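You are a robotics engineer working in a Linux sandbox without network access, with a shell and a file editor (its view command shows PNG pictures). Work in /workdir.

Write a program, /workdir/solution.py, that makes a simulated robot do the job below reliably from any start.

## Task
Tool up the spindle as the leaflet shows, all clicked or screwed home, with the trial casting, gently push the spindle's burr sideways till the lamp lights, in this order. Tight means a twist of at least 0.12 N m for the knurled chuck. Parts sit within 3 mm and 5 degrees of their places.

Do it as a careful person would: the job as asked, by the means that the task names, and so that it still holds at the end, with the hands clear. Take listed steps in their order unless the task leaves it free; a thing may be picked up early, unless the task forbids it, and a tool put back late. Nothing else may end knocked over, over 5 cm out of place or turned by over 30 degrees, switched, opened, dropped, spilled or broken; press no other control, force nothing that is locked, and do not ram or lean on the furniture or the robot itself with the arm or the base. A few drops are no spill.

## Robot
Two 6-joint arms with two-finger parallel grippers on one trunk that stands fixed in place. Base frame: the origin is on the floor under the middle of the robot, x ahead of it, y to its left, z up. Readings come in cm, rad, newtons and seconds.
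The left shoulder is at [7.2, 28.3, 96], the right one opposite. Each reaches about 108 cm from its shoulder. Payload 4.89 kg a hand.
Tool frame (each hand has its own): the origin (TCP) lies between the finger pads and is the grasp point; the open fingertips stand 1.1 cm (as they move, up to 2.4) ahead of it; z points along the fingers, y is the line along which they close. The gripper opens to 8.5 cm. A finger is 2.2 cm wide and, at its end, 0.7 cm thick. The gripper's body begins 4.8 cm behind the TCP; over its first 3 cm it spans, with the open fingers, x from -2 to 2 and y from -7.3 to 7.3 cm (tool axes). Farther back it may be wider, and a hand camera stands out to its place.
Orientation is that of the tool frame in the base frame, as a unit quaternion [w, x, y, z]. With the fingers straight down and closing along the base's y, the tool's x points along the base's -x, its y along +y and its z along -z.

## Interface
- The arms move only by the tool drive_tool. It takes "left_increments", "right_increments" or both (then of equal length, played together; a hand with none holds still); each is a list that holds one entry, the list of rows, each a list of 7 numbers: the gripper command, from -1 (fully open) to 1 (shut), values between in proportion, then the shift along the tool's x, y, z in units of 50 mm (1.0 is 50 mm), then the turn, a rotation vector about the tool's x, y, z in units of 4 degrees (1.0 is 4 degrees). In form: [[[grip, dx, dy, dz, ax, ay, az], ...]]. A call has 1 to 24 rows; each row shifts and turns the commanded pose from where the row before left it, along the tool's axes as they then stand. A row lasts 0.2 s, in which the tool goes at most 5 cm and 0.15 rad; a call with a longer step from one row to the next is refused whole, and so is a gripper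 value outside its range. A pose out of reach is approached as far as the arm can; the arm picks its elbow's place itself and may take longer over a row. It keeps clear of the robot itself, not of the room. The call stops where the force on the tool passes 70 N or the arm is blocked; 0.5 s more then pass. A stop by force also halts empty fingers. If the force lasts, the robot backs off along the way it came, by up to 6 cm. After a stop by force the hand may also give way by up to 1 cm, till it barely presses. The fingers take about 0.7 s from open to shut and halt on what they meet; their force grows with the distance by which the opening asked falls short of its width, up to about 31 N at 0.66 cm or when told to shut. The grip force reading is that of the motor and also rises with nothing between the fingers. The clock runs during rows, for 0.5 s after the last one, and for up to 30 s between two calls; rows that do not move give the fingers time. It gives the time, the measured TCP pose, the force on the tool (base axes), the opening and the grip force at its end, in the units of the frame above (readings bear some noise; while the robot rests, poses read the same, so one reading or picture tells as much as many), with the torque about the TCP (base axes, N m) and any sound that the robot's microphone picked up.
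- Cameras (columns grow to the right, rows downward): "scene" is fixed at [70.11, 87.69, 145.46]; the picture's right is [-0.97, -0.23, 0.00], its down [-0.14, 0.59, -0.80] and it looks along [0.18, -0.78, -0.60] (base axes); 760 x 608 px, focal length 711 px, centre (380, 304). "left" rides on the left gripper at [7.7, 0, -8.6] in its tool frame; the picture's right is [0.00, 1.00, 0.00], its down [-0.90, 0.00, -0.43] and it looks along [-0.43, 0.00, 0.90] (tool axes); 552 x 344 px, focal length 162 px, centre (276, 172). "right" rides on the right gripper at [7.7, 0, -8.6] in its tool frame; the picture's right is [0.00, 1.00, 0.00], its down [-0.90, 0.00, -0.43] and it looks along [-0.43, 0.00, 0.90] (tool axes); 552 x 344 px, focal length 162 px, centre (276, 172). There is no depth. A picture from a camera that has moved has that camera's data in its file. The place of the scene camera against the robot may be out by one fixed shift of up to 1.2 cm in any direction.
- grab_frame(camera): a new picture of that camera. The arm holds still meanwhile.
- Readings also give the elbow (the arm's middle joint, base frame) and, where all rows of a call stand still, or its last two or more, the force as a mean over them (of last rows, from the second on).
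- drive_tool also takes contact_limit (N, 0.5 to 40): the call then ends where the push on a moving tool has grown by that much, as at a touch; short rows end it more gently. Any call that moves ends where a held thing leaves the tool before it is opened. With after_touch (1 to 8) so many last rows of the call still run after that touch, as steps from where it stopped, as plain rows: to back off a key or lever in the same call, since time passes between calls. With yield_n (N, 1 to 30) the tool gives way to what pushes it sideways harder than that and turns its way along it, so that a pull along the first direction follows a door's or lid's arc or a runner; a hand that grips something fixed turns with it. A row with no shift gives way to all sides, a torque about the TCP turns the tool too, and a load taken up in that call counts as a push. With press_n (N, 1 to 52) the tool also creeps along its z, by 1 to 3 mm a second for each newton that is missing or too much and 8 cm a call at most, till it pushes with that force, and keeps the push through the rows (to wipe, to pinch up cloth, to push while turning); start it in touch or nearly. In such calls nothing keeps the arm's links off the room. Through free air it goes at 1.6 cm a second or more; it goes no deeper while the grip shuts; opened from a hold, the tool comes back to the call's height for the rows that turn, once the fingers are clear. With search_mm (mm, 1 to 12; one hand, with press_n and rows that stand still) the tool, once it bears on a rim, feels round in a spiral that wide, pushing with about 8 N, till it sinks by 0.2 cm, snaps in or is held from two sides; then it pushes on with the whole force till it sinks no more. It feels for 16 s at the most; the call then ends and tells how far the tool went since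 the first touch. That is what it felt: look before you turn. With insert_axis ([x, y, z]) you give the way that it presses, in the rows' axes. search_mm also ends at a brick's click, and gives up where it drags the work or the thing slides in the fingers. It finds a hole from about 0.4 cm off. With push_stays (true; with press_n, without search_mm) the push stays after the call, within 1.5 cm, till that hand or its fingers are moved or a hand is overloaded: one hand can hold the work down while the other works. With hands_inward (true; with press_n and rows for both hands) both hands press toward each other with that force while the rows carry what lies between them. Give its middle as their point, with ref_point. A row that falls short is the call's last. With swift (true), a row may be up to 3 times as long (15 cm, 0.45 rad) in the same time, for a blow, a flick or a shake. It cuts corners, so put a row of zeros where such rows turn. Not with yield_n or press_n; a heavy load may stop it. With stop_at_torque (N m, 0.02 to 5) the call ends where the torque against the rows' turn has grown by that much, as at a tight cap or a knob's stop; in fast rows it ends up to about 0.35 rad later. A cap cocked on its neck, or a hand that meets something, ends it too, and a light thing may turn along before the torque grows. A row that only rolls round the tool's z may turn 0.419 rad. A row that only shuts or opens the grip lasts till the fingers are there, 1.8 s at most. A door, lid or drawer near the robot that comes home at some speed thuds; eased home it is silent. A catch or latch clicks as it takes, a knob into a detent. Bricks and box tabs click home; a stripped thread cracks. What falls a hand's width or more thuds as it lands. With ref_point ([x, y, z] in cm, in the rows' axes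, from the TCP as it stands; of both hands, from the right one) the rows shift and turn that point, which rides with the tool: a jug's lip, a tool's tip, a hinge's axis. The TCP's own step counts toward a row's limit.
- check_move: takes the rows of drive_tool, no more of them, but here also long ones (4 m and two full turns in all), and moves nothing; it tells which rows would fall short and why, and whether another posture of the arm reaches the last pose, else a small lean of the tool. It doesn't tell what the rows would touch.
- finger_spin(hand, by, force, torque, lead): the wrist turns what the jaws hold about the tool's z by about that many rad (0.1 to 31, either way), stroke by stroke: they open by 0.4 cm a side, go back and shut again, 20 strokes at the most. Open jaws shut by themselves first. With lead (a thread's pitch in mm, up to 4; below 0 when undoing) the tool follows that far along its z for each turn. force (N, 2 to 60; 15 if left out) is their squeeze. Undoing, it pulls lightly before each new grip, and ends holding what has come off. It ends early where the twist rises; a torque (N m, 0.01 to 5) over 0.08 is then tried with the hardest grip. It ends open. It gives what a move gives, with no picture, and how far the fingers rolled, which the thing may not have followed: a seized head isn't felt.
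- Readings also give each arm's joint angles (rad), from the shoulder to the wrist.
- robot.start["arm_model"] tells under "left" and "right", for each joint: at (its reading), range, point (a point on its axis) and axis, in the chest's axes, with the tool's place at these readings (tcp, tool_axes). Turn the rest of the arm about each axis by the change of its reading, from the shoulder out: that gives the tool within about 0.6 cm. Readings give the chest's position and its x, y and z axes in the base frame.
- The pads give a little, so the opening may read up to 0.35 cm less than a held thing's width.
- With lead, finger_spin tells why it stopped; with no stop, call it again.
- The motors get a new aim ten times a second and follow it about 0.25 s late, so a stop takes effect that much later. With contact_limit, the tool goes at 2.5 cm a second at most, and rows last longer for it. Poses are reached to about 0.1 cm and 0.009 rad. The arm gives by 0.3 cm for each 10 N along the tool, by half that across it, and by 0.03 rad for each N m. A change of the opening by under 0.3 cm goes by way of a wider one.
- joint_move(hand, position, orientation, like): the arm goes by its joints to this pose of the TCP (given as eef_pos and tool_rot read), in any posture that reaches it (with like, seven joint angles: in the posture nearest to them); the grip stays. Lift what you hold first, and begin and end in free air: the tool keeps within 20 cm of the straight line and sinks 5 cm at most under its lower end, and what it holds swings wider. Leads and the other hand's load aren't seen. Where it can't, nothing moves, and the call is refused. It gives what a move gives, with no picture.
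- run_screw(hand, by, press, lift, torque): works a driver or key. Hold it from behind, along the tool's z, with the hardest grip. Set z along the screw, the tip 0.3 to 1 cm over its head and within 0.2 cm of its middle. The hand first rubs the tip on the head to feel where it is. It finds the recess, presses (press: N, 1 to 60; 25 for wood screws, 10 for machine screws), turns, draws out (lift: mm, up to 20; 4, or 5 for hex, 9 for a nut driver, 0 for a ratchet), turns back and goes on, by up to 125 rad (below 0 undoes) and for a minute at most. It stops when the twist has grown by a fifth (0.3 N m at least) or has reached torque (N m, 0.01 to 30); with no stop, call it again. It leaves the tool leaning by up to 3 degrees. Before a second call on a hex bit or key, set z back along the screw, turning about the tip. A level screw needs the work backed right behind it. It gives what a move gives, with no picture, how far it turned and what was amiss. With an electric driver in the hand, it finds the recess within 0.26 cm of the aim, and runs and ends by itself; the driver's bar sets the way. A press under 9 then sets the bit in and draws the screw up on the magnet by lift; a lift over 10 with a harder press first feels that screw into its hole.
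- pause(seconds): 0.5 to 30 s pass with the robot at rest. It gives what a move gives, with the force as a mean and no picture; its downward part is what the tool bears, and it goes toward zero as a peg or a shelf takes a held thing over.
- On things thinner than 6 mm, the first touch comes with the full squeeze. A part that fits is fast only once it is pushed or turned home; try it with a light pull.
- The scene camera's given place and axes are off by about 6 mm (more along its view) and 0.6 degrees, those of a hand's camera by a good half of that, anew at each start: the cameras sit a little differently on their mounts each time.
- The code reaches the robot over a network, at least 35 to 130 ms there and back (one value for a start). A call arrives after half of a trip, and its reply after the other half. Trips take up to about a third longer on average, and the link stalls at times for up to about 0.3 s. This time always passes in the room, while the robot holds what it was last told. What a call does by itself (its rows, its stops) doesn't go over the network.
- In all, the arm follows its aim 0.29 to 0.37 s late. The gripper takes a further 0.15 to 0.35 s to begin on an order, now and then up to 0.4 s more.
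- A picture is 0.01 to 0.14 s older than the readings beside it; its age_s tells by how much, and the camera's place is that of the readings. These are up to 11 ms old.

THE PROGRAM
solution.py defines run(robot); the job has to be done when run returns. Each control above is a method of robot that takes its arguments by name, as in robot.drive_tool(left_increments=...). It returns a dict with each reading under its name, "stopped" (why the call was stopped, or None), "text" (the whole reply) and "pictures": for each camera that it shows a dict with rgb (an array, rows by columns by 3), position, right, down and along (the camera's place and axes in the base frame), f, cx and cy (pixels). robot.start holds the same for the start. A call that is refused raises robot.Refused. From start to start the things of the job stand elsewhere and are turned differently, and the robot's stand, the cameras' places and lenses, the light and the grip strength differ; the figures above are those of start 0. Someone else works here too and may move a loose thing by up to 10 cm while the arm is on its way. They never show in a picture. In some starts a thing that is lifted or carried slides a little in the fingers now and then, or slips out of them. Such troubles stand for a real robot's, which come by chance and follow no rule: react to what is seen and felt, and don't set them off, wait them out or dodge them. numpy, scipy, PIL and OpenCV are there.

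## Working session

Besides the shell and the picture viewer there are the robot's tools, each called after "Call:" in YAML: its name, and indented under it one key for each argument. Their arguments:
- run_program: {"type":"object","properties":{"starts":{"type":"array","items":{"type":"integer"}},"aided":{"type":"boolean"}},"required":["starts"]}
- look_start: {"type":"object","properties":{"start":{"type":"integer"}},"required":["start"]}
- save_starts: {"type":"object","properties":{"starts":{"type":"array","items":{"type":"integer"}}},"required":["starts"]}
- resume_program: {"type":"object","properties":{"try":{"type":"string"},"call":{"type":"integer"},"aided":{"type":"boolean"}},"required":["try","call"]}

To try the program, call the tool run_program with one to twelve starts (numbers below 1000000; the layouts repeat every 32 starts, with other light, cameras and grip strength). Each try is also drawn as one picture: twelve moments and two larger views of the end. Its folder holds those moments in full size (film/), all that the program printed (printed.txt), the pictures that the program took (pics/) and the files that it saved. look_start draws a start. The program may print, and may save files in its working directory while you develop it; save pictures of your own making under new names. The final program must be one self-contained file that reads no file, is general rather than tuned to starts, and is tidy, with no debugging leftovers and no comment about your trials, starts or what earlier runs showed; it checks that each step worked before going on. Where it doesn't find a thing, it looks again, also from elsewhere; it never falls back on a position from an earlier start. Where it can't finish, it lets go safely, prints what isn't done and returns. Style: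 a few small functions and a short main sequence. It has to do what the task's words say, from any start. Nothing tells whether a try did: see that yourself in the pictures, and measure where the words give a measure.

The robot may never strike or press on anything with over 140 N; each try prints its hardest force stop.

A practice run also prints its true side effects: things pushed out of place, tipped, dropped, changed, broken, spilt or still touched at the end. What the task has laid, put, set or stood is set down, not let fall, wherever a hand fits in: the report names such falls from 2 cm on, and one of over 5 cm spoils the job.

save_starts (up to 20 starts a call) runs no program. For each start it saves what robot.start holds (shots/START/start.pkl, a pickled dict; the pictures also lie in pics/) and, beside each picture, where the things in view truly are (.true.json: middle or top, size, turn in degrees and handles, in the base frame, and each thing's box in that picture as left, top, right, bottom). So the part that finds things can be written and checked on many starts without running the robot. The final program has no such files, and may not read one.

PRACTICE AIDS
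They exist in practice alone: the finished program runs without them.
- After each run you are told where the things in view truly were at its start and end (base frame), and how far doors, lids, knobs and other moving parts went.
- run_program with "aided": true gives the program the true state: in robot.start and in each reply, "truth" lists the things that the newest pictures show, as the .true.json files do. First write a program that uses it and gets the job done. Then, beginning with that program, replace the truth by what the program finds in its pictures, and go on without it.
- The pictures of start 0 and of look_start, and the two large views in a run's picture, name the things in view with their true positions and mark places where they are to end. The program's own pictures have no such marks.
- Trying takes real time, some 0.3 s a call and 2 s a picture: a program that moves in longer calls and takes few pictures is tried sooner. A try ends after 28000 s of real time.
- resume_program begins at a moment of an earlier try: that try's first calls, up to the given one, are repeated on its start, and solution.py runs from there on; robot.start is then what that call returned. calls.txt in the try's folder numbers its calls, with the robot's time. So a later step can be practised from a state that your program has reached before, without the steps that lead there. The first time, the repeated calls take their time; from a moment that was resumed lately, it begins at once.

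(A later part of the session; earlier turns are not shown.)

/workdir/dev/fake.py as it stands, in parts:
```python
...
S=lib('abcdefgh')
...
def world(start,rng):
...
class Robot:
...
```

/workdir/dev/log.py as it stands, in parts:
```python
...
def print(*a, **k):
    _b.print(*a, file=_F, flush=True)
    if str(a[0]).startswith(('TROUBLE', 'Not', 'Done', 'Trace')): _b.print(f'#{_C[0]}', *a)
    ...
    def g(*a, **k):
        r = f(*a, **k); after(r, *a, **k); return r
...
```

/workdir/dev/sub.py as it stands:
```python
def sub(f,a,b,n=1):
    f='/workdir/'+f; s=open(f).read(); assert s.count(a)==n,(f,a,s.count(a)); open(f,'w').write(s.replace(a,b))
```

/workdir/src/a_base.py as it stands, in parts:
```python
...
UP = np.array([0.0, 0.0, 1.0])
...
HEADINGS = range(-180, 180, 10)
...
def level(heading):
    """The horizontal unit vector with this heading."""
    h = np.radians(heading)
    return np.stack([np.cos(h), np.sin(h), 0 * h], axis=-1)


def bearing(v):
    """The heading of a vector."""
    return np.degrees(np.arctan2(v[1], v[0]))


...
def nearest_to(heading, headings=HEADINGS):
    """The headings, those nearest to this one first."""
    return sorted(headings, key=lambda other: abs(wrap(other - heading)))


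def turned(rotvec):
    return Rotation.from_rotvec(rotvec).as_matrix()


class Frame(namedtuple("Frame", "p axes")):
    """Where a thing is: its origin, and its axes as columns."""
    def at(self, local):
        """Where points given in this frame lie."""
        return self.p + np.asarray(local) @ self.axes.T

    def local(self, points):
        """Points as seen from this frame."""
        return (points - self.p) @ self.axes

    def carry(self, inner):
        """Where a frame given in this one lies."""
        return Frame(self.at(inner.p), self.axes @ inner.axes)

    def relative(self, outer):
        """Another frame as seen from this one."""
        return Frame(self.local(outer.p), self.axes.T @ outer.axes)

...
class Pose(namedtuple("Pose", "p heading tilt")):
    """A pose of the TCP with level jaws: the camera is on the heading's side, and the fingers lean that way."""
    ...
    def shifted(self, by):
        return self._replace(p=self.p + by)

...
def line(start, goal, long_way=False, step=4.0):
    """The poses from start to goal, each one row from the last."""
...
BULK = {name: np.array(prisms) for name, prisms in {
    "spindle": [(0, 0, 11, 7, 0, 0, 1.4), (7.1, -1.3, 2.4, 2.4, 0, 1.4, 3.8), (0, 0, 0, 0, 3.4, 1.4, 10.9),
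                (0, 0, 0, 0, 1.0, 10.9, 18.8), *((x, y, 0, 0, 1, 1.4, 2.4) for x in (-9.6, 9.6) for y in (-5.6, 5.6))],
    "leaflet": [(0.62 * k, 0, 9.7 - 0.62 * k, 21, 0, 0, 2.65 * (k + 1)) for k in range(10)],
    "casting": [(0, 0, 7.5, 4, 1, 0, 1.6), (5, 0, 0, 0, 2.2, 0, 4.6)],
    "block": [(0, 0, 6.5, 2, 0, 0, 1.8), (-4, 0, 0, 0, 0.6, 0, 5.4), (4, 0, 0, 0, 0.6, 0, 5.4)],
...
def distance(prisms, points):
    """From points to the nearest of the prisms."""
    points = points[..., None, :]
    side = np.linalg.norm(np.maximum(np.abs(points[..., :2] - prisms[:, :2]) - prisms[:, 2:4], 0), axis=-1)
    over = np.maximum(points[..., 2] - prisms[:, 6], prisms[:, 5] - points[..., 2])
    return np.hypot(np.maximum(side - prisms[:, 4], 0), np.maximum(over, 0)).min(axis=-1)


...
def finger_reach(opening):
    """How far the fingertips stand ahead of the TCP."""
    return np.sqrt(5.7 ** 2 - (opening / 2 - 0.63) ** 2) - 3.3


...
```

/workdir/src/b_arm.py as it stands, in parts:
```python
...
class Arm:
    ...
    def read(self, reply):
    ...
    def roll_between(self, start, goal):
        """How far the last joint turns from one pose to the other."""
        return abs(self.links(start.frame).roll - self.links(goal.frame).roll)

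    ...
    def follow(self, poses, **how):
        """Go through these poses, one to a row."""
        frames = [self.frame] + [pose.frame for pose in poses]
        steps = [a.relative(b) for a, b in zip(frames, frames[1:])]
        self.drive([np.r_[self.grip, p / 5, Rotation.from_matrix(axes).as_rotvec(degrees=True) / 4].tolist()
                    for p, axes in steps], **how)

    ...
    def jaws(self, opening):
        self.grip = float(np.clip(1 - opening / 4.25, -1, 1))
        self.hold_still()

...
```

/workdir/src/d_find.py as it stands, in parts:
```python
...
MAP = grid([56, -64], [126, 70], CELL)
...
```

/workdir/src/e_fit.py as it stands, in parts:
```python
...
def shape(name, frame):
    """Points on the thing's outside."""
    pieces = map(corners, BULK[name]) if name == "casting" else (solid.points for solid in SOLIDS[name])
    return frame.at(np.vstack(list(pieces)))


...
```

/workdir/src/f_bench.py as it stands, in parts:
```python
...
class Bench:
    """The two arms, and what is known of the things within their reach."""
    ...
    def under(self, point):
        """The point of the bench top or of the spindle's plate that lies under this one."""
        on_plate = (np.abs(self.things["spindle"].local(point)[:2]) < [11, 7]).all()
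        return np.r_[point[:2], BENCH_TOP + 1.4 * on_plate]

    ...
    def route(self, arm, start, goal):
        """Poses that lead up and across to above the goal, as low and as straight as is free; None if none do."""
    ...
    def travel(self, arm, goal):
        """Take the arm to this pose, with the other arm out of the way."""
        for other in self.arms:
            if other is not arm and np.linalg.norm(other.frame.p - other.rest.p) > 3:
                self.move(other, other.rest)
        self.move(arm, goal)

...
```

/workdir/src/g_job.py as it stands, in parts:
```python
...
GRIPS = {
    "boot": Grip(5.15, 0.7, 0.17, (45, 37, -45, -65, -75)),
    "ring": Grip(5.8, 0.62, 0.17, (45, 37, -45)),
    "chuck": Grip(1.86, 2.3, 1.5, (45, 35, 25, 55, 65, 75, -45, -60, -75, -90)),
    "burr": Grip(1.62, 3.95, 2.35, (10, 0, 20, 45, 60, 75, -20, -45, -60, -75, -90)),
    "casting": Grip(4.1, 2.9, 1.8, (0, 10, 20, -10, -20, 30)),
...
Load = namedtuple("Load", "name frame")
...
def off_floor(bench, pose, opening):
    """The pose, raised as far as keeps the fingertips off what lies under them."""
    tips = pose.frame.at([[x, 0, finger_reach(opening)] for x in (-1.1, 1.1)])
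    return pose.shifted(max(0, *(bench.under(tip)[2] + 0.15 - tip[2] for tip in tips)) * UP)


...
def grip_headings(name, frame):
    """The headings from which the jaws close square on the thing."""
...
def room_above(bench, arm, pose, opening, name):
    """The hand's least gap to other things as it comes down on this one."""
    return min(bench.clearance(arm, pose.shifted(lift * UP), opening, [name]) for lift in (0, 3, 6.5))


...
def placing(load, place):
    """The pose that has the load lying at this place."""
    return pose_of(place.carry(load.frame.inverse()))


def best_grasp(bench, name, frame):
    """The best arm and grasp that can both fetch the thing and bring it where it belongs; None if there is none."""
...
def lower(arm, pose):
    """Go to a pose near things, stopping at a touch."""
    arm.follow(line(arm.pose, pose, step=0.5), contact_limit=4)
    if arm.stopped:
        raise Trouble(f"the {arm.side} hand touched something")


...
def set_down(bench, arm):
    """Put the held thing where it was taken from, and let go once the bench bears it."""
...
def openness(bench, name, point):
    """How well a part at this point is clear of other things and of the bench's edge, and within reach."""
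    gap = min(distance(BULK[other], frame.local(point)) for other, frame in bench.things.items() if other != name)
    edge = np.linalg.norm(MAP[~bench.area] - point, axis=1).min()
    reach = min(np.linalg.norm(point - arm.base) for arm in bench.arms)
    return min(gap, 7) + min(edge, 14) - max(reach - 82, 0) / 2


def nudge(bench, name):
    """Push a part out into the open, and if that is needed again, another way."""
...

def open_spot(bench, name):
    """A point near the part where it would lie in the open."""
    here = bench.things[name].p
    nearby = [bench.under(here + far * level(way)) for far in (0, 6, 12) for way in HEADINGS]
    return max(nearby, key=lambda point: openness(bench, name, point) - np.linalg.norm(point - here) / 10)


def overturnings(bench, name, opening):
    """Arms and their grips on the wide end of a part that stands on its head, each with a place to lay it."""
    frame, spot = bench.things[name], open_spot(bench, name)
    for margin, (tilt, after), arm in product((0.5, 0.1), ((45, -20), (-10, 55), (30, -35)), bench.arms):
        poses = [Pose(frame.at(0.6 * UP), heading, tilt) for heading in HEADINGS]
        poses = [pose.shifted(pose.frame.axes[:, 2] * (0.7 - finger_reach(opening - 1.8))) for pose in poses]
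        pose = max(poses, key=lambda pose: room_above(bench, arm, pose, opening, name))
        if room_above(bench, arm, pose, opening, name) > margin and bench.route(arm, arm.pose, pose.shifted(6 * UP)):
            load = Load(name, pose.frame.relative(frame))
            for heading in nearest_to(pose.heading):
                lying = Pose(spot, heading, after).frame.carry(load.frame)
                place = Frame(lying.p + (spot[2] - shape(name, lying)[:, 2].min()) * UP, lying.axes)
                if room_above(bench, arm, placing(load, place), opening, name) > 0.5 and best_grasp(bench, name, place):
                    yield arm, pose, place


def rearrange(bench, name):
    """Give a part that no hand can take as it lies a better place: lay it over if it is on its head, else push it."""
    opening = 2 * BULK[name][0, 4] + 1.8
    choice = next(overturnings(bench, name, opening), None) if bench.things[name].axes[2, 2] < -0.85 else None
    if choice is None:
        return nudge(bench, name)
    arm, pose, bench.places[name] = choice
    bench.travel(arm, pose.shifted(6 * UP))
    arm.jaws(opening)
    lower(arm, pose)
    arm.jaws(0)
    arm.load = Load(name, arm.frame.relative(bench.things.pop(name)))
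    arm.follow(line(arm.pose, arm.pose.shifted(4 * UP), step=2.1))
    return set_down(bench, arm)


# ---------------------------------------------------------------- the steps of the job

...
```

```bash
cd /workdir; cat src/c_view.py src/d_find.py src/e_fit.py; cat dev/x14.py dev/x13.py dev/log.py dev/t30.py
```

```text
# ---------------------------------------------------------------- pictures

def sample(image, pixels):
    """The image's values at these pixels, interpolated."""
    flat = pixels.reshape(-1, pixels.shape[-2], 2).astype(np.float32)
    return cv2.remap(image, flat, None, cv2.INTER_LINEAR).reshape(pixels.shape[:-1] + image.shape[2:])


def grid(low, high, cell):
    """Evenly spaced points at the bench top's height."""
    x, y = np.meshgrid(*(np.arange(a, b, cell) for a, b in zip(low, high)), indexing="ij")
    return np.dstack([x, y, np.full_like(x, BENCH_TOP)])


class View:
    """A picture from a hand's camera, as colour features relative to the bench top; free masks out the fingers."""

    def __init__(self, arm, picture):
        axes = np.column_stack([picture[key] for key in ("right", "down", "along")])
        self.arm, self.tool, self.given = arm, arm.frame, Frame(np.array(picture["position"]), axes)
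        self.f, self.centre = picture["f"], np.array([picture["cx"], picture["cy"]]) - 0.5
        rgb = picture["rgb"].astype(np.float32) + 4
        self.free = self.without(np.ones(rgb.shape[:2], np.float32), finger_prisms(arm.opening), arm.frame, 3)
        if arm.bench_colour is None:
            pixels = self.project(grid([70, -40], [110, 45], 1.0))
            arm.bench_colour = np.median(sample(rgb, pixels)[sample(self.free, pixels) > 0.9], axis=0)
        red, green, blue = cv2.GaussianBlur(rgb / arm.bench_colour, (0, 0), 0.6).transpose(2, 0, 1)
        grey = (red + green + blue) / 3
        self.dark, self.black = np.maximum(1 - grey, 0), -np.log(grey) / 4
        self.cool = np.clip((blue - red) / (blue + red) / 0.15, -0.3, 1.3)
        self.pale = np.clip(self.cool, 0, 0.6) * np.clip(2.4 - 4 * self.dark, 0, 1) / 0.6
        self.green, self.warm = green - (red + blue) / 2, -self.cool

    def project(self, points, mount=None):
        local = self.given.nudged(self.arm.mount if mount is None else mount).local(points)
        return self.centre + self.f * local[..., :2] / np.maximum(local[..., 2:], 0.5)

    def shows(self, point):
        return sample(self.free, self.project(point + 1.5 * level(np.arange(0, 360, 60)))).min() > 0.9

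    def without(self, mask, prisms, frame, margin):
        """The mask less the pixels that these prisms cover."""
        mask = mask.copy()
        for prism in prisms:
            hull = cv2.convexHull(self.project(frame.at(corners(prism))).round().astype(np.int32))
            cv2.fillConvexPoly(mask, hull, 0)
            cv2.polylines(mask, [hull], True, 0, 2 * margin)
        return mask


# ---------------------------------------------------------------- finding things on the bench

CELL = 0.25
MAP = grid([56, -64], [126, 70], CELL)

# How each thing looks from above: a colour feature, the heights and headings to try, the least score, and
# patches (weight, x, y, half length, half width, radius) painted over one another.
Pattern = namedtuple("Pattern", "feature heights headings least patches")
PATTERNS = {
    "spindle": Pattern("pale", [1.2], range(0, 360, 4), 0.4,
                       [(-1, 0, 0, 11, 7, 2), (1, 0, 0, 11, 7, 0), (-2, 0, 0, 0, 0, 3), (-3, 7.3, -1, 2, 1.2, 0)]),
    "casting": Pattern("pale", [1.5], range(0, 360, 4), 0.4,
                       [(-1, 0, 0, 7.5, 4, 2.5), (1, 1.1, 0, 6.4, 4, 1), (1, -6, 3.1, 1.5, 0.9, 1),
                        (-3, -2.55, 2, 2, 0, 0.7), (-3, -2.55, -2, 2, 0, 0.7)]),
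    "leaflet": Pattern("cool", [0.2], range(-60, 61, 3), 0.2, [(-1, -10, 0, 3, 24, 0), (1, -4.7, 0, 5, 21, 0)]),
    "boot": Pattern("dark", [1.5], [0], 0.35, [(-1, 0, 0, 0, 0, 4), (0, 0, 0, 0, 0, 2.8), (1, 0, 0, 0, 0, 2.3)]),
    "block": Pattern("pale", [1.8], range(0, 180, 4), 0.3, [(-1, 0, 0, 6.5, 2, 1.5), (1, 0, 0, 6.5, 2, 0)]),
    "ring": Pattern("cool", [0.7], [0], 0.12, [(-1, 0, 0, 0, 0, 4), (1, 0, 0, 0, 0, 3.05), (-1, 0, 0, 0, 0, 2.5)]),
    "chuck": Pattern("dark", [1.3, 2.6], [0], 0.3, [(-1, 0, 0, 0, 0, 2.8), (0, 0, 0, 0, 0, 1.7), (1, 0, 0, 0, 0, 1.2)]),
    "burr": Pattern("dark", [0.8, 1.8, 2.9, 3.95], [0], 0.2,
                    [(-1, 0, 0, 0, 0, 1.6), (0, 0, 0, 0, 0, 1.0), (1, 0, 0, 0, 0, 0.75)]),
}


def blend(views, masks, feature, points):
    """A colour feature at these points, over all views that show them; near and steep views count most."""
    total, weight = 0, 0.05
    for view, mask in zip(views, masks):
        pixels, way = view.project(points), view.given.p - points
        share = sample(mask, pixels) * (25 * way[..., 2] / (way ** 2).sum(axis=-1)) ** 2
        total, weight = total + share * sample(getattr(view, feature), pixels), weight + share
    return total / weight


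def bench_area(views):
    """The cells of the map that lie on the bench top."""
    cool = blend(views, [view.free for view in views], "cool", MAP)
    labels, _ = ndimage.label(ndimage.binary_erosion((cool < 0.15) & (cool != 0), iterations=4))
    cells = np.argwhere(labels == np.bincount(labels[labels > 0]).argmax())[:, ::-1].astype(np.int32)
    return cv2.fillConvexPoly(np.zeros(MAP.shape[:2], np.uint8), cv2.convexHull(cells), 1) > 0


def kernel(patches, heading):
    """A pattern at this heading as a filter for the map."""
    half = np.ceil(max(np.hypot(abs(x) + a, abs(y) + b) + r for _, x, y, a, b, r in patches))
    cells = standing([0, 0, BENCH_TOP], heading).local(grid([-half] * 2, [half + CELL / 2] * 2, CELL))
    weights = np.zeros(cells.shape[:2])
    for weight, *shape in patches:
        weights[distance(np.array([shape + [0, 0]]), cells) == 0] = weight
    return weights / np.where(weights > 0, weights[weights > 0].sum(), -weights[weights < 0].sum())


def spots(name, views, area, known):
    """The few places where the thing's pattern fits best among the pixels that no known thing explains."""
    pattern, masks = PATTERNS[name], [view.free for view in views]
    for other, frame in known.items():
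        pale_base = pattern.feature == "dark" and other in ("spindle", "block")
        masks = [view.without(mask, BULK[other][int(pale_base):], frame, 1) for view, mask in zip(views, masks)]
    layers = [blend(views, masks, pattern.feature, MAP + height * UP) * area for height in pattern.heights]
    scores = np.array([np.max([cv2.filter2D(layer, -1, kernel(pattern.patches, heading)) for layer in layers], axis=0)
                       for heading in pattern.headings]) * ndimage.binary_erosion(area, iterations=4)
    found = []
    while scores.max() > pattern.least and len(found) < 4:
        turn, *cell = np.unravel_index(scores.argmax(), scores.shape)
        found.append(standing(MAP[tuple(cell)], pattern.headings[turn]))
        scores[:, np.linalg.norm(MAP - found[-1].p, axis=2) < 2.5] = 0
    return found


# ---------------------------------------------------------------- fitting outlines to edges

def circles(*profile, x=0.0, y=0.0):
    """Points on level circles (radius, height) about (x, y)."""
    return np.vstack([[x, y, height] + radius * level(np.arange(0, 360, 10)) for radius, height in profile])


# Convex solids whose outlines show as a step in a colour feature, between two heights.
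Solid = namedtuple("Solid", "points feature low high", defaults=[-1, 99])
SOLIDS = {
    "spindle": [Solid(np.array(list(product((-11, 11), (-7, 7), (0, 1.4)))), "cool", 1.39),
                Solid(circles((3.35, 1.4), (3.35, 2)), "dark", 1, 1.5),
                Solid(circles((2.9, 8.9), (2.9, 9.9)), "green", 9.89),
                Solid(circles((0.96, 11), (0.96, 17.9)), "dark", 12.5, 17.5)],
    "block": [Solid(np.array(list(product((-6.5, 6.5), (-2, 2), (0, 1.8)))), "cool", 1.79)],
    "casting": [Solid(circles((0.97, 4.6), x=5), "dark")] + [
        Solid(np.vstack([circles((0.66, 1.52), x=x, y=y) for x in (-4.7, -0.41)]), "dark") for y in (-2, 2)],
    "boot": [Solid(circles((2.56, 0), (2.56, 1.4), (1.9, 2)), "dark"), Solid(circles((1.47, 2), (1.47, 3.2)), "dark")],
    "ring": [Solid(circles((2.98, 0.95)), "cool"), Solid(circles((2.55, 0.95)), "warm")],
    "chuck": [Solid(circles((1.19, 0), (1.19, 1.2)), "dark"), Solid(circles((0.92, 1.2), (0.92, 3.12)), "dark"),
              Solid(circles((0.35, 3.15)), "black")],
    "burr": [Solid(circles(*((0.75 * np.sin(a), 3.95 + 0.75 * np.cos(a)) for a in np.linspace(0, np.pi, 13))), "dark"),
             Solid(circles((0.27, 0), (0.27, 3.3)), "dark")],
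}
Edges = namedtuple("Edges", "points normals pixels weights")


def outline(view, solid, frame):
    """Evenly spaced points of a solid's outline in its own frame, their pixels and their outward normals."""
    pixels = view.project(frame.at(solid.points)).astype(np.float32)
    ring = cv2.convexHull(pixels, returnPoints=False).ravel()
    ring = np.r_[ring, ring[0]]
    sides = np.diff(pixels[ring], axis=0)
    way = np.r_[0, np.linalg.norm(sides, axis=1).cumsum()]
    marks = np.linspace(0, way[-1], int(np.clip(way[-1] / 1.5, 12, 160)) + 1)[:-1] + 1e-3
    points = np.column_stack([np.interp(marks, way, column) for column in solid.points[ring].T])
    return points, view.project(frame.at(points)), unit(sides[np.searchsorted(way, marks) - 1])[:, ::-1] * [1, -1]


def edges(view, solids, frame, reach):
    """The outline's points that are in sight, each with the best edge within reach of it in the picture."""
    outlines = [outline(view, solid, frame) for solid in solids]
    steps, found = np.arange(-reach - 1.5, reach + 1.6, 0.5), []
    for solid, (points, pixels, normals) in zip(solids, outlines):
        across = pixels[:, None] + steps[:, None] * normals[:, None]
        fall = -2 * np.gradient(sample(getattr(view, solid.feature), across), axis=1)
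        peak = np.argmax((fall * (1 - 0.4 * (steps / steps[-1]) ** 2))[:, 3:-3], axis=1) + 3
        strength = fall[np.arange(len(peak)), peak]
        near = np.maximum(fall - strength[:, None] / 2, 0) * (np.abs(steps - steps[peak, None]) < 1.6)
        offset = (near * steps).sum(axis=1) / (near.sum(axis=1) + 1e-9)
        shown = sample(view.free, across[:, 3:-3]).min(axis=1) > 0.9
        shown &= (solid.low < points[:, 2]) & (points[:, 2] < solid.high)
        for other, (_, rim, outward) in zip(solids, outlines):
            if other is not solid and other.feature == solid.feature:
                shown &= ((pixels[:, None] - rim) * outward).sum(axis=2).max(axis=1) > 0
        columns = points, normals, pixels + offset[:, None] * normals, np.clip(strength / 0.08, 0, 1)
        found.append([column[shown] for column in columns])
    return Edges(*map(np.concatenate, zip(*found)))


def fit(views, solids, place, leeway, reaches=(6, 3, 2)):
    """The steps, each within about its leeway, for which place(steps) -> (frame, camera mount) puts the outlines
    on the pictures' edges; and the share of the outlines that then lies on an edge."""
    def misses(scaled):
        frame, mount = place(scaled * leeway)
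        return np.vstack([(view.project(frame.at(found.points), mount) - found.pixels) * found.normals
                          for view, found in zip(views, seen)]).sum(axis=1)

    def misfit(scaled):
        return np.r_[weights * 0.1 * reach * np.arcsinh(misses(scaled) / (0.1 * reach)), 0.4 * scaled]

    scaled = np.zeros(len(leeway))
    for reach in reaches:
        seen = [edges(view, solids, place(scaled * leeway)[0], reach) for view in views]
        weights = np.concatenate([found.weights for found in seen])
        scaled = least_squares(misfit, scaled, max_nfev=12).x
    close = np.abs(misses(scaled)) < 0.8
    return scaled * leeway, (weights * close).sum() / (len(close) + 10)


# The height of a thing's middle, and the leans at which it may come to rest when it has fallen.
MIDDLE = {"block": 0, "casting": 0, "boot": 1.2, "ring": 0.55, "chuck": 1.4, "burr": 3.95}
LEANS = {"block": (), "casting": (12,), "boot": (115, 180), "ring": (20,), "chuck": (98, 180), "burr": (50, 83)}
# How far a fit may shift a thing along x, y and z, and turn it about them (rad).
ON_BENCH = np.array([0.5, 0.5, 0, 0, 0, 0.05])
LYING = np.array([0.5, 0.5, 0, 0, 0, 0.3])
PROPPED = np.array([0.5, 0.5, 0.5, 0.3, 0.3, 0.3])
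Sighting = namedtuple("Sighting", "share frame")


def refined(name, views, frame, leeway, reaches=(4, 3, 2), axes=np.eye(3)):
    """Fit a thing to the views by shifting its middle along these axes and turning it about them."""
    def place(steps):
        middle, turn = frame.at(MIDDLE[name] * UP), turned(axes @ steps[3:])
        return Frame(middle + axes @ steps[:3] + turn @ (frame.p - middle), turn @ frame.axes), None

    steps, share = fit(views, SOLIDS[name], place, leeway, reaches)
    return Sighting(share, place(steps)[0])


def shape(name, frame):
    """Points on the thing's outside."""
    pieces = map(corners, BULK[name]) if name == "casting" else (solid.points for solid in SOLIDS[name])
    return frame.at(np.vstack(list(pieces)))


def toppled(name, rough):
    """Ways in which the thing may lie or lean on a level face, with its middle over this rough place."""
    for lean, heading in product(LEANS[name], range(0, 360, 20)):
        axes = turned(np.radians(lean) * level(heading)) @ rough.axes
        lowest = shape(name, Frame(0 * UP, axes))[:, 2].min()
        if lean < 180 or heading == 0:
            yield Frame(rough.p - MIDDLE[name] * axes[:, 2] * [1, 1, 0] - lowest * UP, axes)


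def locate(name, views, roughs):
    """The best sighting of a thing at any of these rough places, standing or else toppled."""
    def nearest(frame):
        showing = [view for view in views if view.shows(frame.at(MIDDLE[name] * UP))]
        return sorted(showing, key=lambda view: np.linalg.norm(view.given.p - frame.p))[:4]

    places = [(rough, nearest(rough)) for rough in roughs if nearest(rough)]
    found = [Sighting(0, None)] + [refined(name, near, rough, ON_BENCH) for rough, near in places]
    for rough, near in places:
        if max(share for share, _ in found) < 0.6:
            tried = [refined(name, near, frame, LYING) for frame in toppled(name, rough)]
            for _, best in sorted(tried, key=lambda sighting: -sighting.share)[:3]:
                for leeway, doubt in ((LYING, 0.05), (PROPPED, 0.15)):
                    share, frame = refined(name, near, best, leeway)
                    leaning = frame.axes[2, 2] < 0.97 or name == "casting"
                    if leaning and shape(name, frame)[:, 2].min() > BENCH_TOP - 0.3:
                        found.append(Sighting(share - doubt, frame))
    return max(found, key=lambda sighting: sighting.share)


def calibrate(arm, views, spindle):
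    """Find how the arm's camera sits on its mount, and the spindle's frame by this arm's readings."""
    def place(steps):
        return spindle.nudged([steps[6], steps[7], 0, 0, 0, steps[8]]), arm.mount + steps[:6]

    leeway = np.array([0.4] * 3 + [0.01] * 3 + [0.6, 0.6, 0.05])
    for reaches in ((6, 4), (3, 2), (2, 2)):
        steps, share = fit(views, SOLIDS["spindle"], place, leeway, reaches)
        spindle, arm.mount = place(steps)
    return spindle, share
ATTEMPTS = 6
_dropped, _rng = set(), [None]
_follow = Arm.follow
def _follow2(self, poses, **how):
    st = [f.name for f in _tb.extract_stack()]
    if self.load and st[-2] == 'move' and not how and self.load.name not in _dropped and len(poses) > 6 and 'set_down' not in st:
        name = self.load.name; _dropped.add(name); rng = _rng[0]; k = int(rng.integers(1, len(poses)))
        _follow(self, poses[:k])
        if self.stopped: return
        at = self.frame.carry(self.load.frame).p - self.spindle.p
        self.grip = float(np.clip(1 - (self.opening + rng.uniform(0.1, 0.6)) / 4.25, -1, 1)); _follow(self, poses[k:k + 4] + [poses[min(k + 3, len(poses) - 1)]] * 3)
        self.jaws(0); print('Done drop', name, f'{k}/{len(poses)}', at.round(0)); self.stopped = 'test drop'
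        return
    return _follow(self, poses, **how)
Arm.follow = _follow2
def _trouble2(self, *a):
    Exception.__init__(self, *a)
    if 'test drop' not in a[0]: print('TROUBLE', str(a[0])[:70])
Trouble.__init__ = _trouble2
_run0 = _run
def _run(robot):
    _rng[0] = np.random.default_rng(int(abs(robot.start['pictures']['left']['rgb'].astype(int).sum())) + SEED); _run0(robot)
SEED = 1
def _lay(bench, name, arm, pose, load, spot, afters):
    for after, heading in product(afters, nearest_to(pose.heading)):
        lying = Pose(spot, heading, after).frame.carry(load.frame)
        place = Frame(lying.p + (spot - lying.at(MIDDLE[name] * UP)) * [1, 1, 0] + (spot[2] - shape(name, lying)[:, 2].min()) * UP, lying.axes)
        if room_above(bench, arm, placing(load, place), 2 * BULK[name][0, 4] + 1.8, name) > 0.15: yield place

def _stand_on_head(bench, name, spots):
    w = 2 * BULK[name][0, 4]
    for _ in range(6):
        f = bench.things[name]
        if f.axes[2, 2] < -0.9: return True
        try:
            if f.axes[2, 2] > 0.9:
                spot = open_spot(bench, name); arm = pick(bench, name); t = holding(arm.load.frame, 0 * UP, 0).tilt
                for place in _lay(bench, name, arm, arm.pose, arm.load, spot, [t - 80 * np.sign(t)]):
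                    if abs(wrap(bearing(place.axes[:, 2]) - bearing(spot - arm.base))) > 50: bench.places[name] = place; break
                set_down(bench, arm)
            else:
                def opts():
                    for spot, arm, h, tilt in product(spots, bench.arms, grip_headings(name, f), (45, 35, 55, -15, -25, -35)):
                        ang = np.degrees(np.arctan2(f.axes[:, 2] @ level(h), f.axes[2, 2])); after = tilt + wrap(ang - 180)
                        pose = Pose(f.at(0.6 * UP), h, tilt); pose = off_floor(bench, pose.shifted(pose.frame.axes[:, 2] * (0.6 - finger_reach(w))), w)
                        if -45 < after < 62 and room_above(bench, arm, pose, w + 1.8, name) > 0.1 and bench.route(arm, arm.pose, pose.shifted(6 * UP)):
                            for place in _lay(bench, name, arm, pose, Load(name, pose.frame.relative(f)), spot, [after]): yield arm, pose, place
                o = next(opts(), None)
                if o is None: print('Not stageable'); return False
                arm, pose, bench.places[name] = o
                bench.travel(arm, pose.shifted(6 * UP)); arm.jaws(w + 1.8); lower(arm, pose.shifted(0.5 * UP)); arm.settle(pose); arm.jaws(0)
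                arm.load = Load(name, arm.frame.relative(bench.things.pop(name))); arm.follow(line(arm.pose, arm.pose.shifted(4 * UP), step=2.1)); set_down(bench, arm)
        except Trouble: pass
        empty_hands(bench); look_around(bench)

def _run(robot):
    bench = Bench(robot); rng = np.random.default_rng(int(abs(robot.start['left_eef_pos'][0]) * 100))
    look_around(bench); sp = bench.things['spindle']
    for name in ('boot', 'chuck'):
        r = BULK[name][0, 4]; spots = [bench.under(sp.at([rng.uniform(-20, 20), rng.uniform(-8, 18), 0])) for _ in range(400)]
        gap = lambda p: min(distance(BULK[o], f.local(p + 1.5 * UP * (p[2] > 75))) for o, f in bench.things.items() if o != name and not (o == 'spindle' and p[2] > 75))
        spots = [p for p in spots if r + 0.3 < gap(p) and (gap(p) < r + 2.5 or p[2] > 75) and distance(BULK['spindle'][1:], sp.local(p + UP)) > r + 1.2 and (p[2] < 75 or (np.abs(sp.local(p)[:2]) < [9.5, 5.5]).all())][:12]
        print('Done staging', name, _stand_on_head(bench, name, spots), sp.local(bench.things[name].p), _ALL[_N[name]].get('tilt'))
        if name == 'boot': insist(bench, put_on, name)
        else: insist(bench, put_on, 'ring'); insist(bench, screw_on, name)
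        print('Done', name); empty_hands(bench)
        if name == 'boot': look_around(bench)


# ======== development logging
import time as _time, traceback as _tb
import builtins as _b, pickle as _pk
_F = open('log.txt', 'w'); _LOOKS = []
def print(*a, **k):
    _b.print(*a, file=_F, flush=True)
    if str(a[0]).startswith(('TROUBLE', 'Not', 'Done', 'Trace')): _b.print(f'#{_C[0]}', *a)
np.set_printoptions(precision=2, suppress=True, linewidth=220)
_N = dict(boot='rubber boot', ring='clamp ring', chuck='knurled chuck', burr='round burr', casting='trial casting', spindle='test spindle')
_H = dict(boot=1.6, ring=0.55, chuck=1.58, burr=2.37, casting=2.3, spindle=5.45)
_T, _C = {}, [0]
def _err(name, frame):
    t = _T.get(_N.get(name))
    if t is None or frame is None: return 'no truth'
    return f"err {frame.at(_H[name] * UP) - t['centre']} tilt est {np.degrees(np.arccos(np.clip(frame.axes[2, 2], -1, 1))):.1f} true {t.get('tilt')}"
_plain_call = Arm.call
def _trouble(self, *a): Exception.__init__(self, *a); print('TROUBLE', str(a[0])[:110])
Trouble.__init__ = _trouble
def _call(self, control, **arguments):
    r = _plain_call(self, control, **arguments); _C[0] += 1; self.force = np.array(r[self.side + '_ft_force'])
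    extra = [l for l in r['text'].split('\n') if not l.startswith(("left_", "right_", "chest", "t:", "right joints", "left joints"))]
    how = ' '.join(f'{k[:5]}={v}' for k, v in arguments.items() if k in ('press_n', 'yield_n', 'search_mm', 'contact_limit', 'by', 'torque'))
    if self.load or extra or how:
        n = len(arguments.get(self.side + '_increments', [[]])[0])
        foot = '' if not self.load else f"foot {self.frame.carry(self.load.frame).p - self.spindle.p}"
        print(f"  #{_C[0]} t{r['t']:.1f} {self.side[0]} {control[:5]}{n} {how or ''} p{self.frame.p} h{self.pose.heading:.0f} t{self.pose.tilt:.0f} F{self.force} w{self.opening} {foot}", ' / '.join(extra))
    return r
def _look(self):
    r = self.robot.grab_frame(camera=self.side); _C[0] += 1
    _T.clear(); _T.update({t['name']: t for t in r.get('truth') or []})
    _ALL.update(_T)
    if self.load:
        t = _T.get(_N[self.load.name])
        if t: print(f"  #{_C[0]} look: held {self.load.name} true-spindle {np.array(t['centre']) - _S[0] if _S[0] is not None else ''} tilt {t.get('tilt')} in tool {self.frame.local(np.array(t['centre']))}")
    elif self.spindle is not None and np.linalg.norm((self.frame.p - self.spindle.p)[:2]) < 4:
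        print(f"  #{_C[0]} look:", [(k, t['centre'], t.get('tilt')) for k, t in _T.items() if np.linalg.norm((np.array(t['centre']) - self.spindle.p)[:2]) < 3 and 'gimbal' not in k], [t['now'] for t in _T.values() if 'now' in t])
    if 'test spindle' in _T: _S[0] = np.array(_T['test spindle']['centre']) * [1, 1, 0] + 74 * UP
    pic = r["pictures"][self.side]
    _LOOKS.append(dict(call=_C[0], side=self.side, frame=tuple(self.frame), opening=self.opening, mount=self.mount.copy(), colour=self.bench_colour,
                       load=self.load and (self.load.name, tuple(self.load.frame)), spindle=self.spindle and tuple(self.spindle), truth=dict(_T),
                       position=list(pic['position']), by=_tb.extract_stack()[-2].name))
    return View(self, pic)
_S, _ALL = [None], {}
Arm.call, Arm.look = _call, _look
def _wrap(fname, after):
    f = globals()[fname]
    def g(*a, **k):
        r = f(*a, **k); after(r, *a, **k); return r
    globals()[fname] = g
_wrap('refined', lambda r, name, views, *a, **k: len(views) == 1 and _tb.extract_stack()[-3].name in ('pick', 'inspect_load') and print(f"  #{_C[0]} fit {name} share {r.share:.2f}", _err(name, r.frame)))
_wrap('calibrate', lambda r, arm, *a: print('calib', arm.side, round(r[1], 2), r[0].p - (_S[0] if _S[0] is not None else 0), arm.mount * [1, 1, 1, 57, 57, 57]))
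_wrap('locate', lambda r, name, *a: print('locate', name, round(r.share, 2), r.frame and r.frame.p, r.frame and r.frame.axes[:, 2], 'true', _ALL.get(_N.get(name), {}).get('centre'), _ALL.get(_N.get(name), {}).get('tilt')))
_wrap('best_grasp', lambda r, bench, name, f: r and print(f'#{_C[0]} grasp', name, r[0].side, round(r[1].heading), r[1].lean, r[1].depth))
_wrap('nudge', lambda r, bench, name: print(f'#{_C[0]} nudged', name))
_wrap('rise', lambda r, arm, h: _tb.extract_stack()[-3].name in ('put_on', 'screw_on') and arm.look())
_wrap('check_grip', lambda r, arm: _tb.extract_stack()[-3].name == 'put_on' and arm.look())
_run = run
def run(robot):
    try: _run(robot)
    except Exception: print(_tb.format_exc())
    _pk.dump(_LOOKS, open('looks.pkl', 'wb'))
from plain import *
S=lib('abcdefg')
for run,name,skip in(('051_start143','chuck',37),('051_start137','boot',29)):
    b,views,nums=rebuild(S,run)
    if name=='chuck':
        for n in('boot','ring'): b.things[n]=S.standing(b.things['spindle'].at(S.SEAT[n]*S.UP)); b.loose.remove(n)
    nums=nums[skip:]
    for g in range(0,len(nums),27):
        b.views=views(nums[g:g+9]); S.place_things(b,b.loose); f=b.things[name]; print(nums[g],f.p,f.axes[:,2])
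        for a in b.arms: a.frame=a.rest.frame; a.opening=0
        t=time.time(); c=next(S.overturnings(b,name,2*S.BULK[name][0,4]+1.8),None); print('  ',c and (c[0].side,c[1],c[2].p,c[2].axes[:,2]),round(time.time()-t,1))
        keep=b.things[name]; g=c and S.best_grasp(b,name,c[2]); print('   next',g and (g[0].side,g[1])); b.things[name]=keep
```

```bash
cd /workdir; cat dev/plain.py dev/sub.py; cat dev/fake.py | head -80; ls runs 2>/dev/null | tail -30; ls; nproc
```

```text
"offline state of a run without the hook: calibrated arms, known things, and views by picture number"
from off import *
np.set_printoptions(precision=2,suppress=True,linewidth=200)
def rebuild(S,run):
    files=[f for f in sorted(glob.glob(f'/workdir/runs/{run}/pics/*.png')) if not f.split('/')[-1].startswith('000')]
    vs,arms=views_of(S,files[:25]); area=S.bench_area(vs[:4]); known={}
    for n in('spindle','casting','leaflet'): known[n]=S.spots(n,vs[:4],area,known)[0]
    for side,own in(('right',vs[:2]+vs[4:10]),('left',vs[2:4]+vs[15:21])):
        arms[side].spindle=known['spindle']=S.calibrate(arms[side],own,known['spindle'])[0]
    b=S.Bench(arms['left'].robot); b.arms=[arms['right'],arms['left']]; b.area=area; b.things=known; b.views=vs[4:]
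    S.place_things(b,b.loose+['block'])
    num={int(f.split('/')[-1][:3]):f for f in files}
    return b,(lambda ns,opening=0:views_of(S,[num[n] for n in ns],opening,arms)[0]),sorted(num)
def sub(f,a,b,n=1):
    f='/workdir/'+f; s=open(f).read(); assert s.count(a)==n,(f,a,s.count(a)); open(f,'w').write(s.replace(a,b))
"kinematic stand-in for checking the planner without the simulator"
from off import *
from scipy.spatial.transform import Rotation
import traceback
S=lib('abcdefgh')
N=dict(boot='rubber boot',ring='clamp ring',chuck='knurled chuck',burr='round burr',casting='trial casting',spindle='test spindle')
LEAF={0:(115.7,29.5,-15),2:(115.2,30.5,-12),4:(114.8,24.1,6),13:(110.5,29,-12),16:(94.6,32.5,11),29:(99.3,37.6,6),30:(104.2,20.6,1),6:(103.4,36.1,-1)}
def world(start,rng):
    T=truth(start); W={n:S.standing([*T[k]['centre'][:2],74],T[k]['yaw']) for n,k in N.items()}
    W['block']=S.standing(W['spindle'].p+[11.5,-29,0],90)
    if start%32==2: W['burr']=S.Frame(np.array([92.56,-35.03,74.03]),S.turned(np.radians(51.7)*S.level(S.bearing([0.19,0.76])+90)))
    for _ in range(1000):
        x,y,h=LEAF.get(start%32) or (rng.uniform(94,116),rng.uniform(20,38),rng.uniform(-15,12))
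        W['leaflet']=L=S.standing([x,y,74],h)
        if start%32 in LEAF or all(S.distance(S.BULK['leaflet'],L.local(S.spheres(S.BULK[n],W[n])[:,:3])).min()>4 for n in N): break
    return W
class Robot:
    def __init__(s,start,W):
        s.start=pickle.load(open(f'/workdir/shots/{start%32}/start.pkl','rb')); s.r=dict(s.start); s.rows=0; s.W=W
    def set(s,side,p,R):
        s.r[side+'_eef_pos']=p; x,y,z,w=Rotation.from_matrix(R).as_quat(); s.r[side+'_tool_rot']=[w,x,y,z]
    def drive_tool(s,**k):
        for side in('left','right'):
            if side+'_increments' in k:
                w,x,y,z=s.r[side+'_tool_rot']; R=Rotation.from_quat([x,y,z,w]).as_matrix(); p=np.array(s.r[side+'_eef_pos'],float)
                for row in k[side+'_increments'][0]:
                    assert np.linalg.norm(row[1:4])<=1 and np.radians(4*np.linalg.norm(row[4:]))<=0.15,row
                    p=p+R@np.array(row[1:4])*5; R=R@S.turned(np.radians(4*np.array(row[4:]))); s.rows+=1
                    s.r[side+'_grip_width']=max(4.25*(1-row[0]),2.3*(abs(p[2]-94.6)<0.01))
                s.set(side,p,R)
        return dict(s.r,text='heard: snap',stopped=None)
    def joint_move(s,hand,position,orientation):
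        s.r[hand+'_eef_pos']=position; s.r[hand+'_tool_rot']=orientation; return dict(s.r,stopped=None)
    Refused=ZeroDivisionError
    def finger_spin(s,**k): return dict(s.r,stopped='twist',**{'fingers rolled':25})
    def pause(s,**k): return dict(s.r,stopped=None)
def td(arm,heading,offset,**k):
    n=arm.load.name; h=S.SEAT[n]+(0.4 if offset.any() else 0)
    arm.settle(S.holding(arm.load.frame,arm.spindle.at(h*S.UP),heading)); return h
def patch(W):
    S.Arm.look=lambda self: types.SimpleNamespace(arm=self)
    S.bench_area=lambda v:None
    S.spots=lambda name,*a:[W[name]]
    S.locate=lambda name,v,r:S.Sighting(1,W[name])
    S.refined=lambda name,v,f,*a,**k:S.Sighting(1,f)
    S.calibrate=lambda arm,v,f:(f,1)
    S.check_grip=lambda arm:None; S.holds=lambda arm:arm.load is not None; S.touch_down=td; S.creep=lambda *a,**k:None; S.lamp_is_lit=lambda arm:True
_bg=S.best_grasp
def bg(bench,name,*a):
    r=_bg(bench,name,*a); r and G.append(f'{name} {r[0].side[0]}{r[1].heading:.0f}/{r[1].lean}/{r[1].depth}'); return r
S.best_grasp=bg
if __name__=='__main__':
    for start in map(int,sys.argv[1:]) if sys.argv[1:] else range(32):
        W=world(start,np.random.default_rng(start)); patch(W); rob=Robot(start,W); G=[]; t=time.time()
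        try: S.run(rob); msg='ok'
        except Exception as e: msg=repr(e)+' '+' '.join(f.name for f in traceback.extract_tb(e.__traceback__)[2:])
        print(start,rob.rows,round(time.time()-t,1),G,msg,flush=True)
050_start130
050_start131
050_start132
050_start133
051_start134
051_start135
051_start136
051_start137
051_start138
051_start139
051_start140
051_start141
051_start142
051_start143
052_start137
053_start15
053_start4
053_start9
054_start15
054_start20
054_start30
054_start4
055_start0
055_start1
055_start11
055_start13
055_start19
055_start5
055_start6
055_start7
dev
old
pics
runs
shots
solution.py
src
src_old1
src_old2
src_old3
src_old4
src_old5
start0
x8.py
2
```

```bash
cd /workdir; cp -r src src_old6; cat > dev/t31.py <<'EOF'
"share of lying boots that have a grasp, by set of leans"
from fake import *
S.best_grasp=_bg
sets={'old':(45,37,-45,-65,-75),'new':(45,37,-45,-65,-75,-85,75,85)}
res={k:[] for k in sets}; t0=time.time()
rng=np.random.default_rng(int(sys.argv[1]))
for i in range(int(sys.argv[2])):
    start=int(rng.integers(32)); W=world(start,rng); b=S.Bench(Robot(start,W)); b.things=dict(W)
    for a in b.arms: a.spindle=W['spindle']; a.frame=a.rest.frame; a.opening=0
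    for _ in range(100):
        s=rng.uniform(); p=b.under(W['boot'].p*s+(1-s)*W['spindle'].p+np.r_[rng.normal(0,5,2),0])
        axes=S.turned(np.radians(122)*S.level(rng.uniform(0,360))); low=S.shape('boot',S.Frame(0*S.UP,axes))[:,2].min()
        f=S.Frame(p-low*S.UP,axes); pts=S.shape('boot',f)
        if min(S.distance(S.BULK[n],W[n].local(pts+0.1*S.UP)).min() for n in W if n!='boot')>0.05: break
    b.things['boot']=f; out=[]
    for k,l in sets.items():
        S.GRIPS['boot']=S.GRIPS['boot']._replace(leans=l); g=S.best_grasp(b,'boot',f); res[k].append(g is not None); out.append(g and (g[0].side[0],g[1].lean,g[1].depth))
    print(start,p.round(),round(S.bearing(axes[:,2])),out,flush=True)
print({k:np.mean(v) for k,v in res.items()},time.time()-t0)
EOF
cd dev; python3 t31.py 1 40
```

```text
Traceback (most recent call last):
  File "/workdir/dev/t31.py", line 3, in <module>
    S.best_grasp=_bg
                 ^^^
NameError: name '_bg' is not defined. Did you mean: 'bg'?
```

```bash
cd /workdir/dev; sed -i 's/^S.best_grasp=_bg$//' t31.py; sed -i 's/^from fake import \*/from fake import *\nimport fake; S.best_grasp=fake._bg/' t31.py; python3 t31.py 1 40
```

```text
15 [ 69. -22.  74.] 10 [('r', -75, 2), ('r', -75, 2)]
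16 [75.  4. 75.] 134 [('l', -65, 2), ('l', -65, 2)]
14 [93. -1. 74.] 156 [None, None]
24 [82.  2. 75.] 169 [None, None]
13 [ 69. -25.  74.] -128 [('r', -65, 2), ('r', -65, 2)]
26 [79. -6. 74.] -173 [None, None]
28 [85. 10. 75.] 4 [None, None]
6 [ 62. -11.  74.] 47 [None, None]
0 [ 80. -19.  74.] -19 [None, None]
23 [77. -4. 74.] -165 [('l', -75, 2), ('l', -75, 2)]
22 [87.  3. 74.] -103 [('r', -65, 2), ('r', -65, 2)]
24 [71. 22. 74.] -144 [('l', -75, 2), ('l', -75, 2)]
6 [ 73. -35.  74.] -176 [None, None]
19 [86.  5. 74.] 127 [None, None]
8 [ 71. -35.  74.] 101 [('r', -65, 2), ('r', -65, 2)]
9 [78. 14. 75.] -27 [None, None]
23 [ 76. -13.  74.] -146 [('r', -75, 2), ('r', -75, 2)]
6 [ 73. -40.  74.] 40 [('r', -65, 2), ('r', -65, 2)]
4 [ 74. -17.  74.] 14 [None, None]
2 [91. -1. 74.] 128 [None, None]
14 [100. -14.  74.] -103 [('r', -75, 2), ('r', -75, 2)]
1 [63.  4. 74.] -49 [('l', -75, 2), ('l', -75, 2)]
29 [87.  7. 74.] -66 [None, None]
14 [86. -2. 75.] -149 [None, None]
18 [ 75. -10.  74.] -14 [None, None]
1 [81. -9. 74.] -160 [('l', -65, 2), ('l', -65, 2)]
11 [ 63. -14.  74.] 39 [None, None]
26 [86.  3. 75.] 18 [None, None]
2 [100. -10.  74.] 166 [('r', -75, 2), ('r', -75, 2)]
26 [75. -9. 74.] -120 [('r', -65, 2), ('r', -65, 2)]
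19 [85.  5. 74.] 167 [None, None]
27 [68. -2. 74.] -125 [('r', -65, 2), ('r', -65, 2)]
21 [76. -5. 74.] 22 [None, None]
3 [ 76. -29.  74.] -81 [('r', -65, 2), ('r', -65, 2)]
3 [ 79. -25.  74.] 174 [('l', -75, 2), ('l', -75, 2)]
5 [82. -7. 74.] 29 [None, None]
19 [ 68. -21.  74.] -75 [('r', -75, 2), ('r', -75, 2)]
19 [78. -5. 74.] -56 [('r', -75, 2), ('r', -75, 2)]
31 [72. -5. 74.] -65 [('r', -75, 0.7), ('r', -75, 0.7)]
29 [88. -5. 74.] 174 [None, None]
{'old': np.float64(0.5), 'new': np.float64(0.5)} 10.808014154434204
```

```bash
cd /workdir; cat > /tmp/p1.py <<'EOF'
import sys; sys.path.insert(0,'/workdir/dev')
from sub import sub
sub('src/e_fit.py','"boot": (115, 180)','"boot": (122, 180)')
s=open('/workdir/src/g_job.py').read()
a=s.index('def open_spot'); b=s.index('# ---------------------------------------------------------------- the steps of the job')
new='''def open_spot(bench, name):
    """A point near the part where it would lie in the open."""
    here = bench.things[name].p
    nearby = [bench.under(here + far * level(way)) for far in (0, 6, 12) for way in HEADINGS]
    return max(nearby, key=lambda point: openness(bench, name, point) - np.linalg.norm(point - here) / 10)


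def better_places(bench, name, width, height):
    """Arms and their grips on a part's wide end, each with a place to lay it from which it can be taken."""
    frame, spot = bench.things[name], open_spot(bench, name)
    on_head = frame.axes[2, 2] < -0.85
    tilts = ((45, -15), (-10, 50), (30, -30)) if on_head else ((0, 0), (25, 25), (-20, -20), (45, 45))
    for margin, (tilt, after), arm in product((0.5, 0.1), tilts, bench.arms):
        poses = [Pose(frame.at(height * UP), heading, tilt) for heading in grip_headings(name, frame)]
        poses = [off_floor(bench, p.shifted(p.frame.axes[:, 2] * (0.7 - finger_reach(width))), width) for p in poses]
        gap, pose = max(((room_above(bench, arm, p, width + 1.8, name), p) for p in poses), key=lambda pair: pair[0])
        if gap < margin or not bench.route(arm, arm.pose, pose.shifted(6 * UP)):
            continue
        load = Load(name, pose.frame.relative(frame))
        for heading in nearest_to(pose.heading):
            lying = Pose(spot, heading, after).frame.carry(load.frame)
            place = Frame(lying.p + (spot[2] - shape(name, lying)[:, 2].min()) * UP, lying.axes)
            if room_above(bench, arm, placing(load, place), width + 1.8, name) > 0.5 and best_grasp(bench, name, place):
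                yield arm, pose, place


def rearrange(bench, name):
    """Give a part that no hand can take as it lies a better place: lay it there, or else push it."""
    *_, radius, bottom, _ = max(BULK[name], key=lambda prism: prism[4])
    choice = next(better_places(bench, name, 2 * radius, bottom + 0.6), None)
    if choice is None:
        return nudge(bench, name)
    arm, pose, bench.places[name] = choice
    bench.travel(arm, pose.shifted(6 * UP))
    arm.jaws(2 * radius + 1.8)
    lower(arm, pose)
    arm.jaws(0)
    arm.load = Load(name, arm.frame.relative(bench.things.pop(name)))
    arm.follow(line(arm.pose, arm.pose.shifted(4 * UP), step=2.1))
    return set_down(bench, arm)


'''
open('/workdir/src/g_job.py','w').write(s[:a]+new+s[b:])
EOF
python3 /tmp/p1.py; cat > dev/t32.py <<'EOF'
"lying parts without a grasp: is there a better place?"
from fake import *
import fake; S.best_grasp=fake._bg
name,lean=sys.argv[3],float(sys.argv[4]); t0=time.time(); res=[]
rng=np.random.default_rng(int(sys.argv[1]))
for i in range(int(sys.argv[2])):
    start=int(rng.integers(32)); W=world(start,rng); b=S.Bench(Robot(start,W)); b.things=dict(W)
    b.area=(S.MAP[...,0]>59)&(S.MAP[...,0]<124)&(abs(S.MAP[...,1])<58)
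    for a in b.arms: a.spindle=W['spindle']; a.frame=a.rest.frame; a.opening=0
    for _ in range(100):
        s=rng.uniform(); p=b.under(W[name].p*s+(1-s)*W['spindle'].p+np.r_[rng.normal(0,5,2),0])
        axes=S.turned(np.radians(lean)*S.level(rng.uniform(0,360))); low=S.shape(name,S.Frame(0*S.UP,axes))[:,2].min()
        f=S.Frame(p-low*S.UP,axes); pts=S.shape(name,f)
        if min(S.distance(S.BULK[n],W[n].local(pts+0.1*S.UP)).min() for n in W if n!=name)>0.05: break
    b.things[name]=f
    if S.best_grasp(b,name,f): res.append('g'); continue
    *_,r,bot,_=max(S.BULK[name],key=lambda p:p[4]); t=time.time()
    c=next(S.better_places(b,name,2*r,bot+0.6),None); res.append('r' if c else 'n')
    out=''
    if c:
        arm,pose,place=c; load=S.Load(name,pose.frame.relative(f)); arm.frame=pose.shifted(4*S.UP).frame; arm.load=load; arm.opening=2*r; del b.things[name]
        goal=S.placing(load,place).shifted(5*S.UP); ok=b.route(arm,arm.pose,goal) is not None; roll=arm.roll_between(pose,goal); arm.load=None
        b.things[name]=place; arm.frame=arm.rest.frame; arm.opening=0
        rob=[S.best_grasp(b,name,S.Frame(place.p,S.turned(np.radians(d)*S.UP)@place.axes)) is not None for d in (-15,-7,7,15)]
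        out=(arm.side[0],round(pose.heading),pose.tilt,'->',round(goal.heading),place.p.round().tolist(),'route',ok,'roll',round(roll),rob)
    print(start,W['spindle'].local(p).round(),round(S.bearing(axes[:,2])),out,round(time.time()-t,1),flush=True)
print({k:res.count(k) for k in 'grn'},time.time()-t0)
EOF
cd dev; python3 t32.py 1 40 boot 122
```

```text
14 [ 4. 13.  0.] 156  0.5
24 [6. 7. 1.] 169 ('r', 349, 0, '->', -10, [82.0, -10.0, 77.0], 'route', True, 'roll', 9, [True, True, True, True]) 1.1
26 [14. -1.  0.] -173  0.5
28 [3. 5. 1.] 4  0.5
6 [ 19. -13.   0.] 47 ('r', 47, 0, '->', 110, [74.0, -16.0, 77.0], 'route', True, 'roll', 69, [False, False, True, True]) 2.2
0 [27. -0.  0.] -19 ('r', -19, 0, '->', -30, [76.0, -24.0, 77.0], 'route', True, 'roll', 7, [True, True, False, False]) 1.0
6 [43. -2.  0.] -176 ('r', -176, 0, '->', -170, [73.0, -35.0, 77.0], 'route', True, 'roll', 6, [True, False, True, True]) 3.5
19 [ 8. 11.  0.] 127 ('l', 127, 0, '->', 130, [81.0, -5.0, 77.0], 'route', True, 'roll', 11, [False, False, True, True]) 2.3
9 [4. 3. 1.] -27  0.6
4 [15. -1.  0.] 14 ('r', 194, 0, '->', -140, [73.0, -24.0, 77.0], 'route', True, 'roll', 31, [False, False, True, True]) 1.1
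2 [ 4. 11.  0.] 128  0.5
29 [ 1. 12.  0.] -66 ('l', -66, 0, '->', -110, [87.0, 19.0, 77.0], 'route', True, 'roll', 52, [False, False, True, True]) 1.4
14 [5. 6. 1.] -149  0.5
18 [13. -0.  0.] -14  0.6
11 [ 12. -12.   0.] 39 ('r', 219, 0, '->', -120, [73.0, -21.0, 77.0], 'route', True, 'roll', 28, [False, True, False, False]) 1.2
26 [5. 6. 1.] 18  0.5
19 [ 8. 10.  0.] 167 ('l', 167, 0, '->', 170, [78.0, -4.0, 77.0], 'route', True, 'roll', 10, [True, True, True, True]) 1.0
21 [23.  1.  0.] 22 ('l', 22, -20, '->', 70, [73.0, -11.0, 77.0], 'route', True, 'roll', 53, [False, False, True, True]) 1.3
5 [25.  2.  0.] 29 ('r', 29, 0, '->', -40, [75.0, -7.0, 77.0], 'route', True, 'roll', 290, [True, True, False, False]) 2.0
29 [13. 13.  0.] 174  0.5
{'g': 20, 'r': 11, 'n': 9} 29.195931673049927
```

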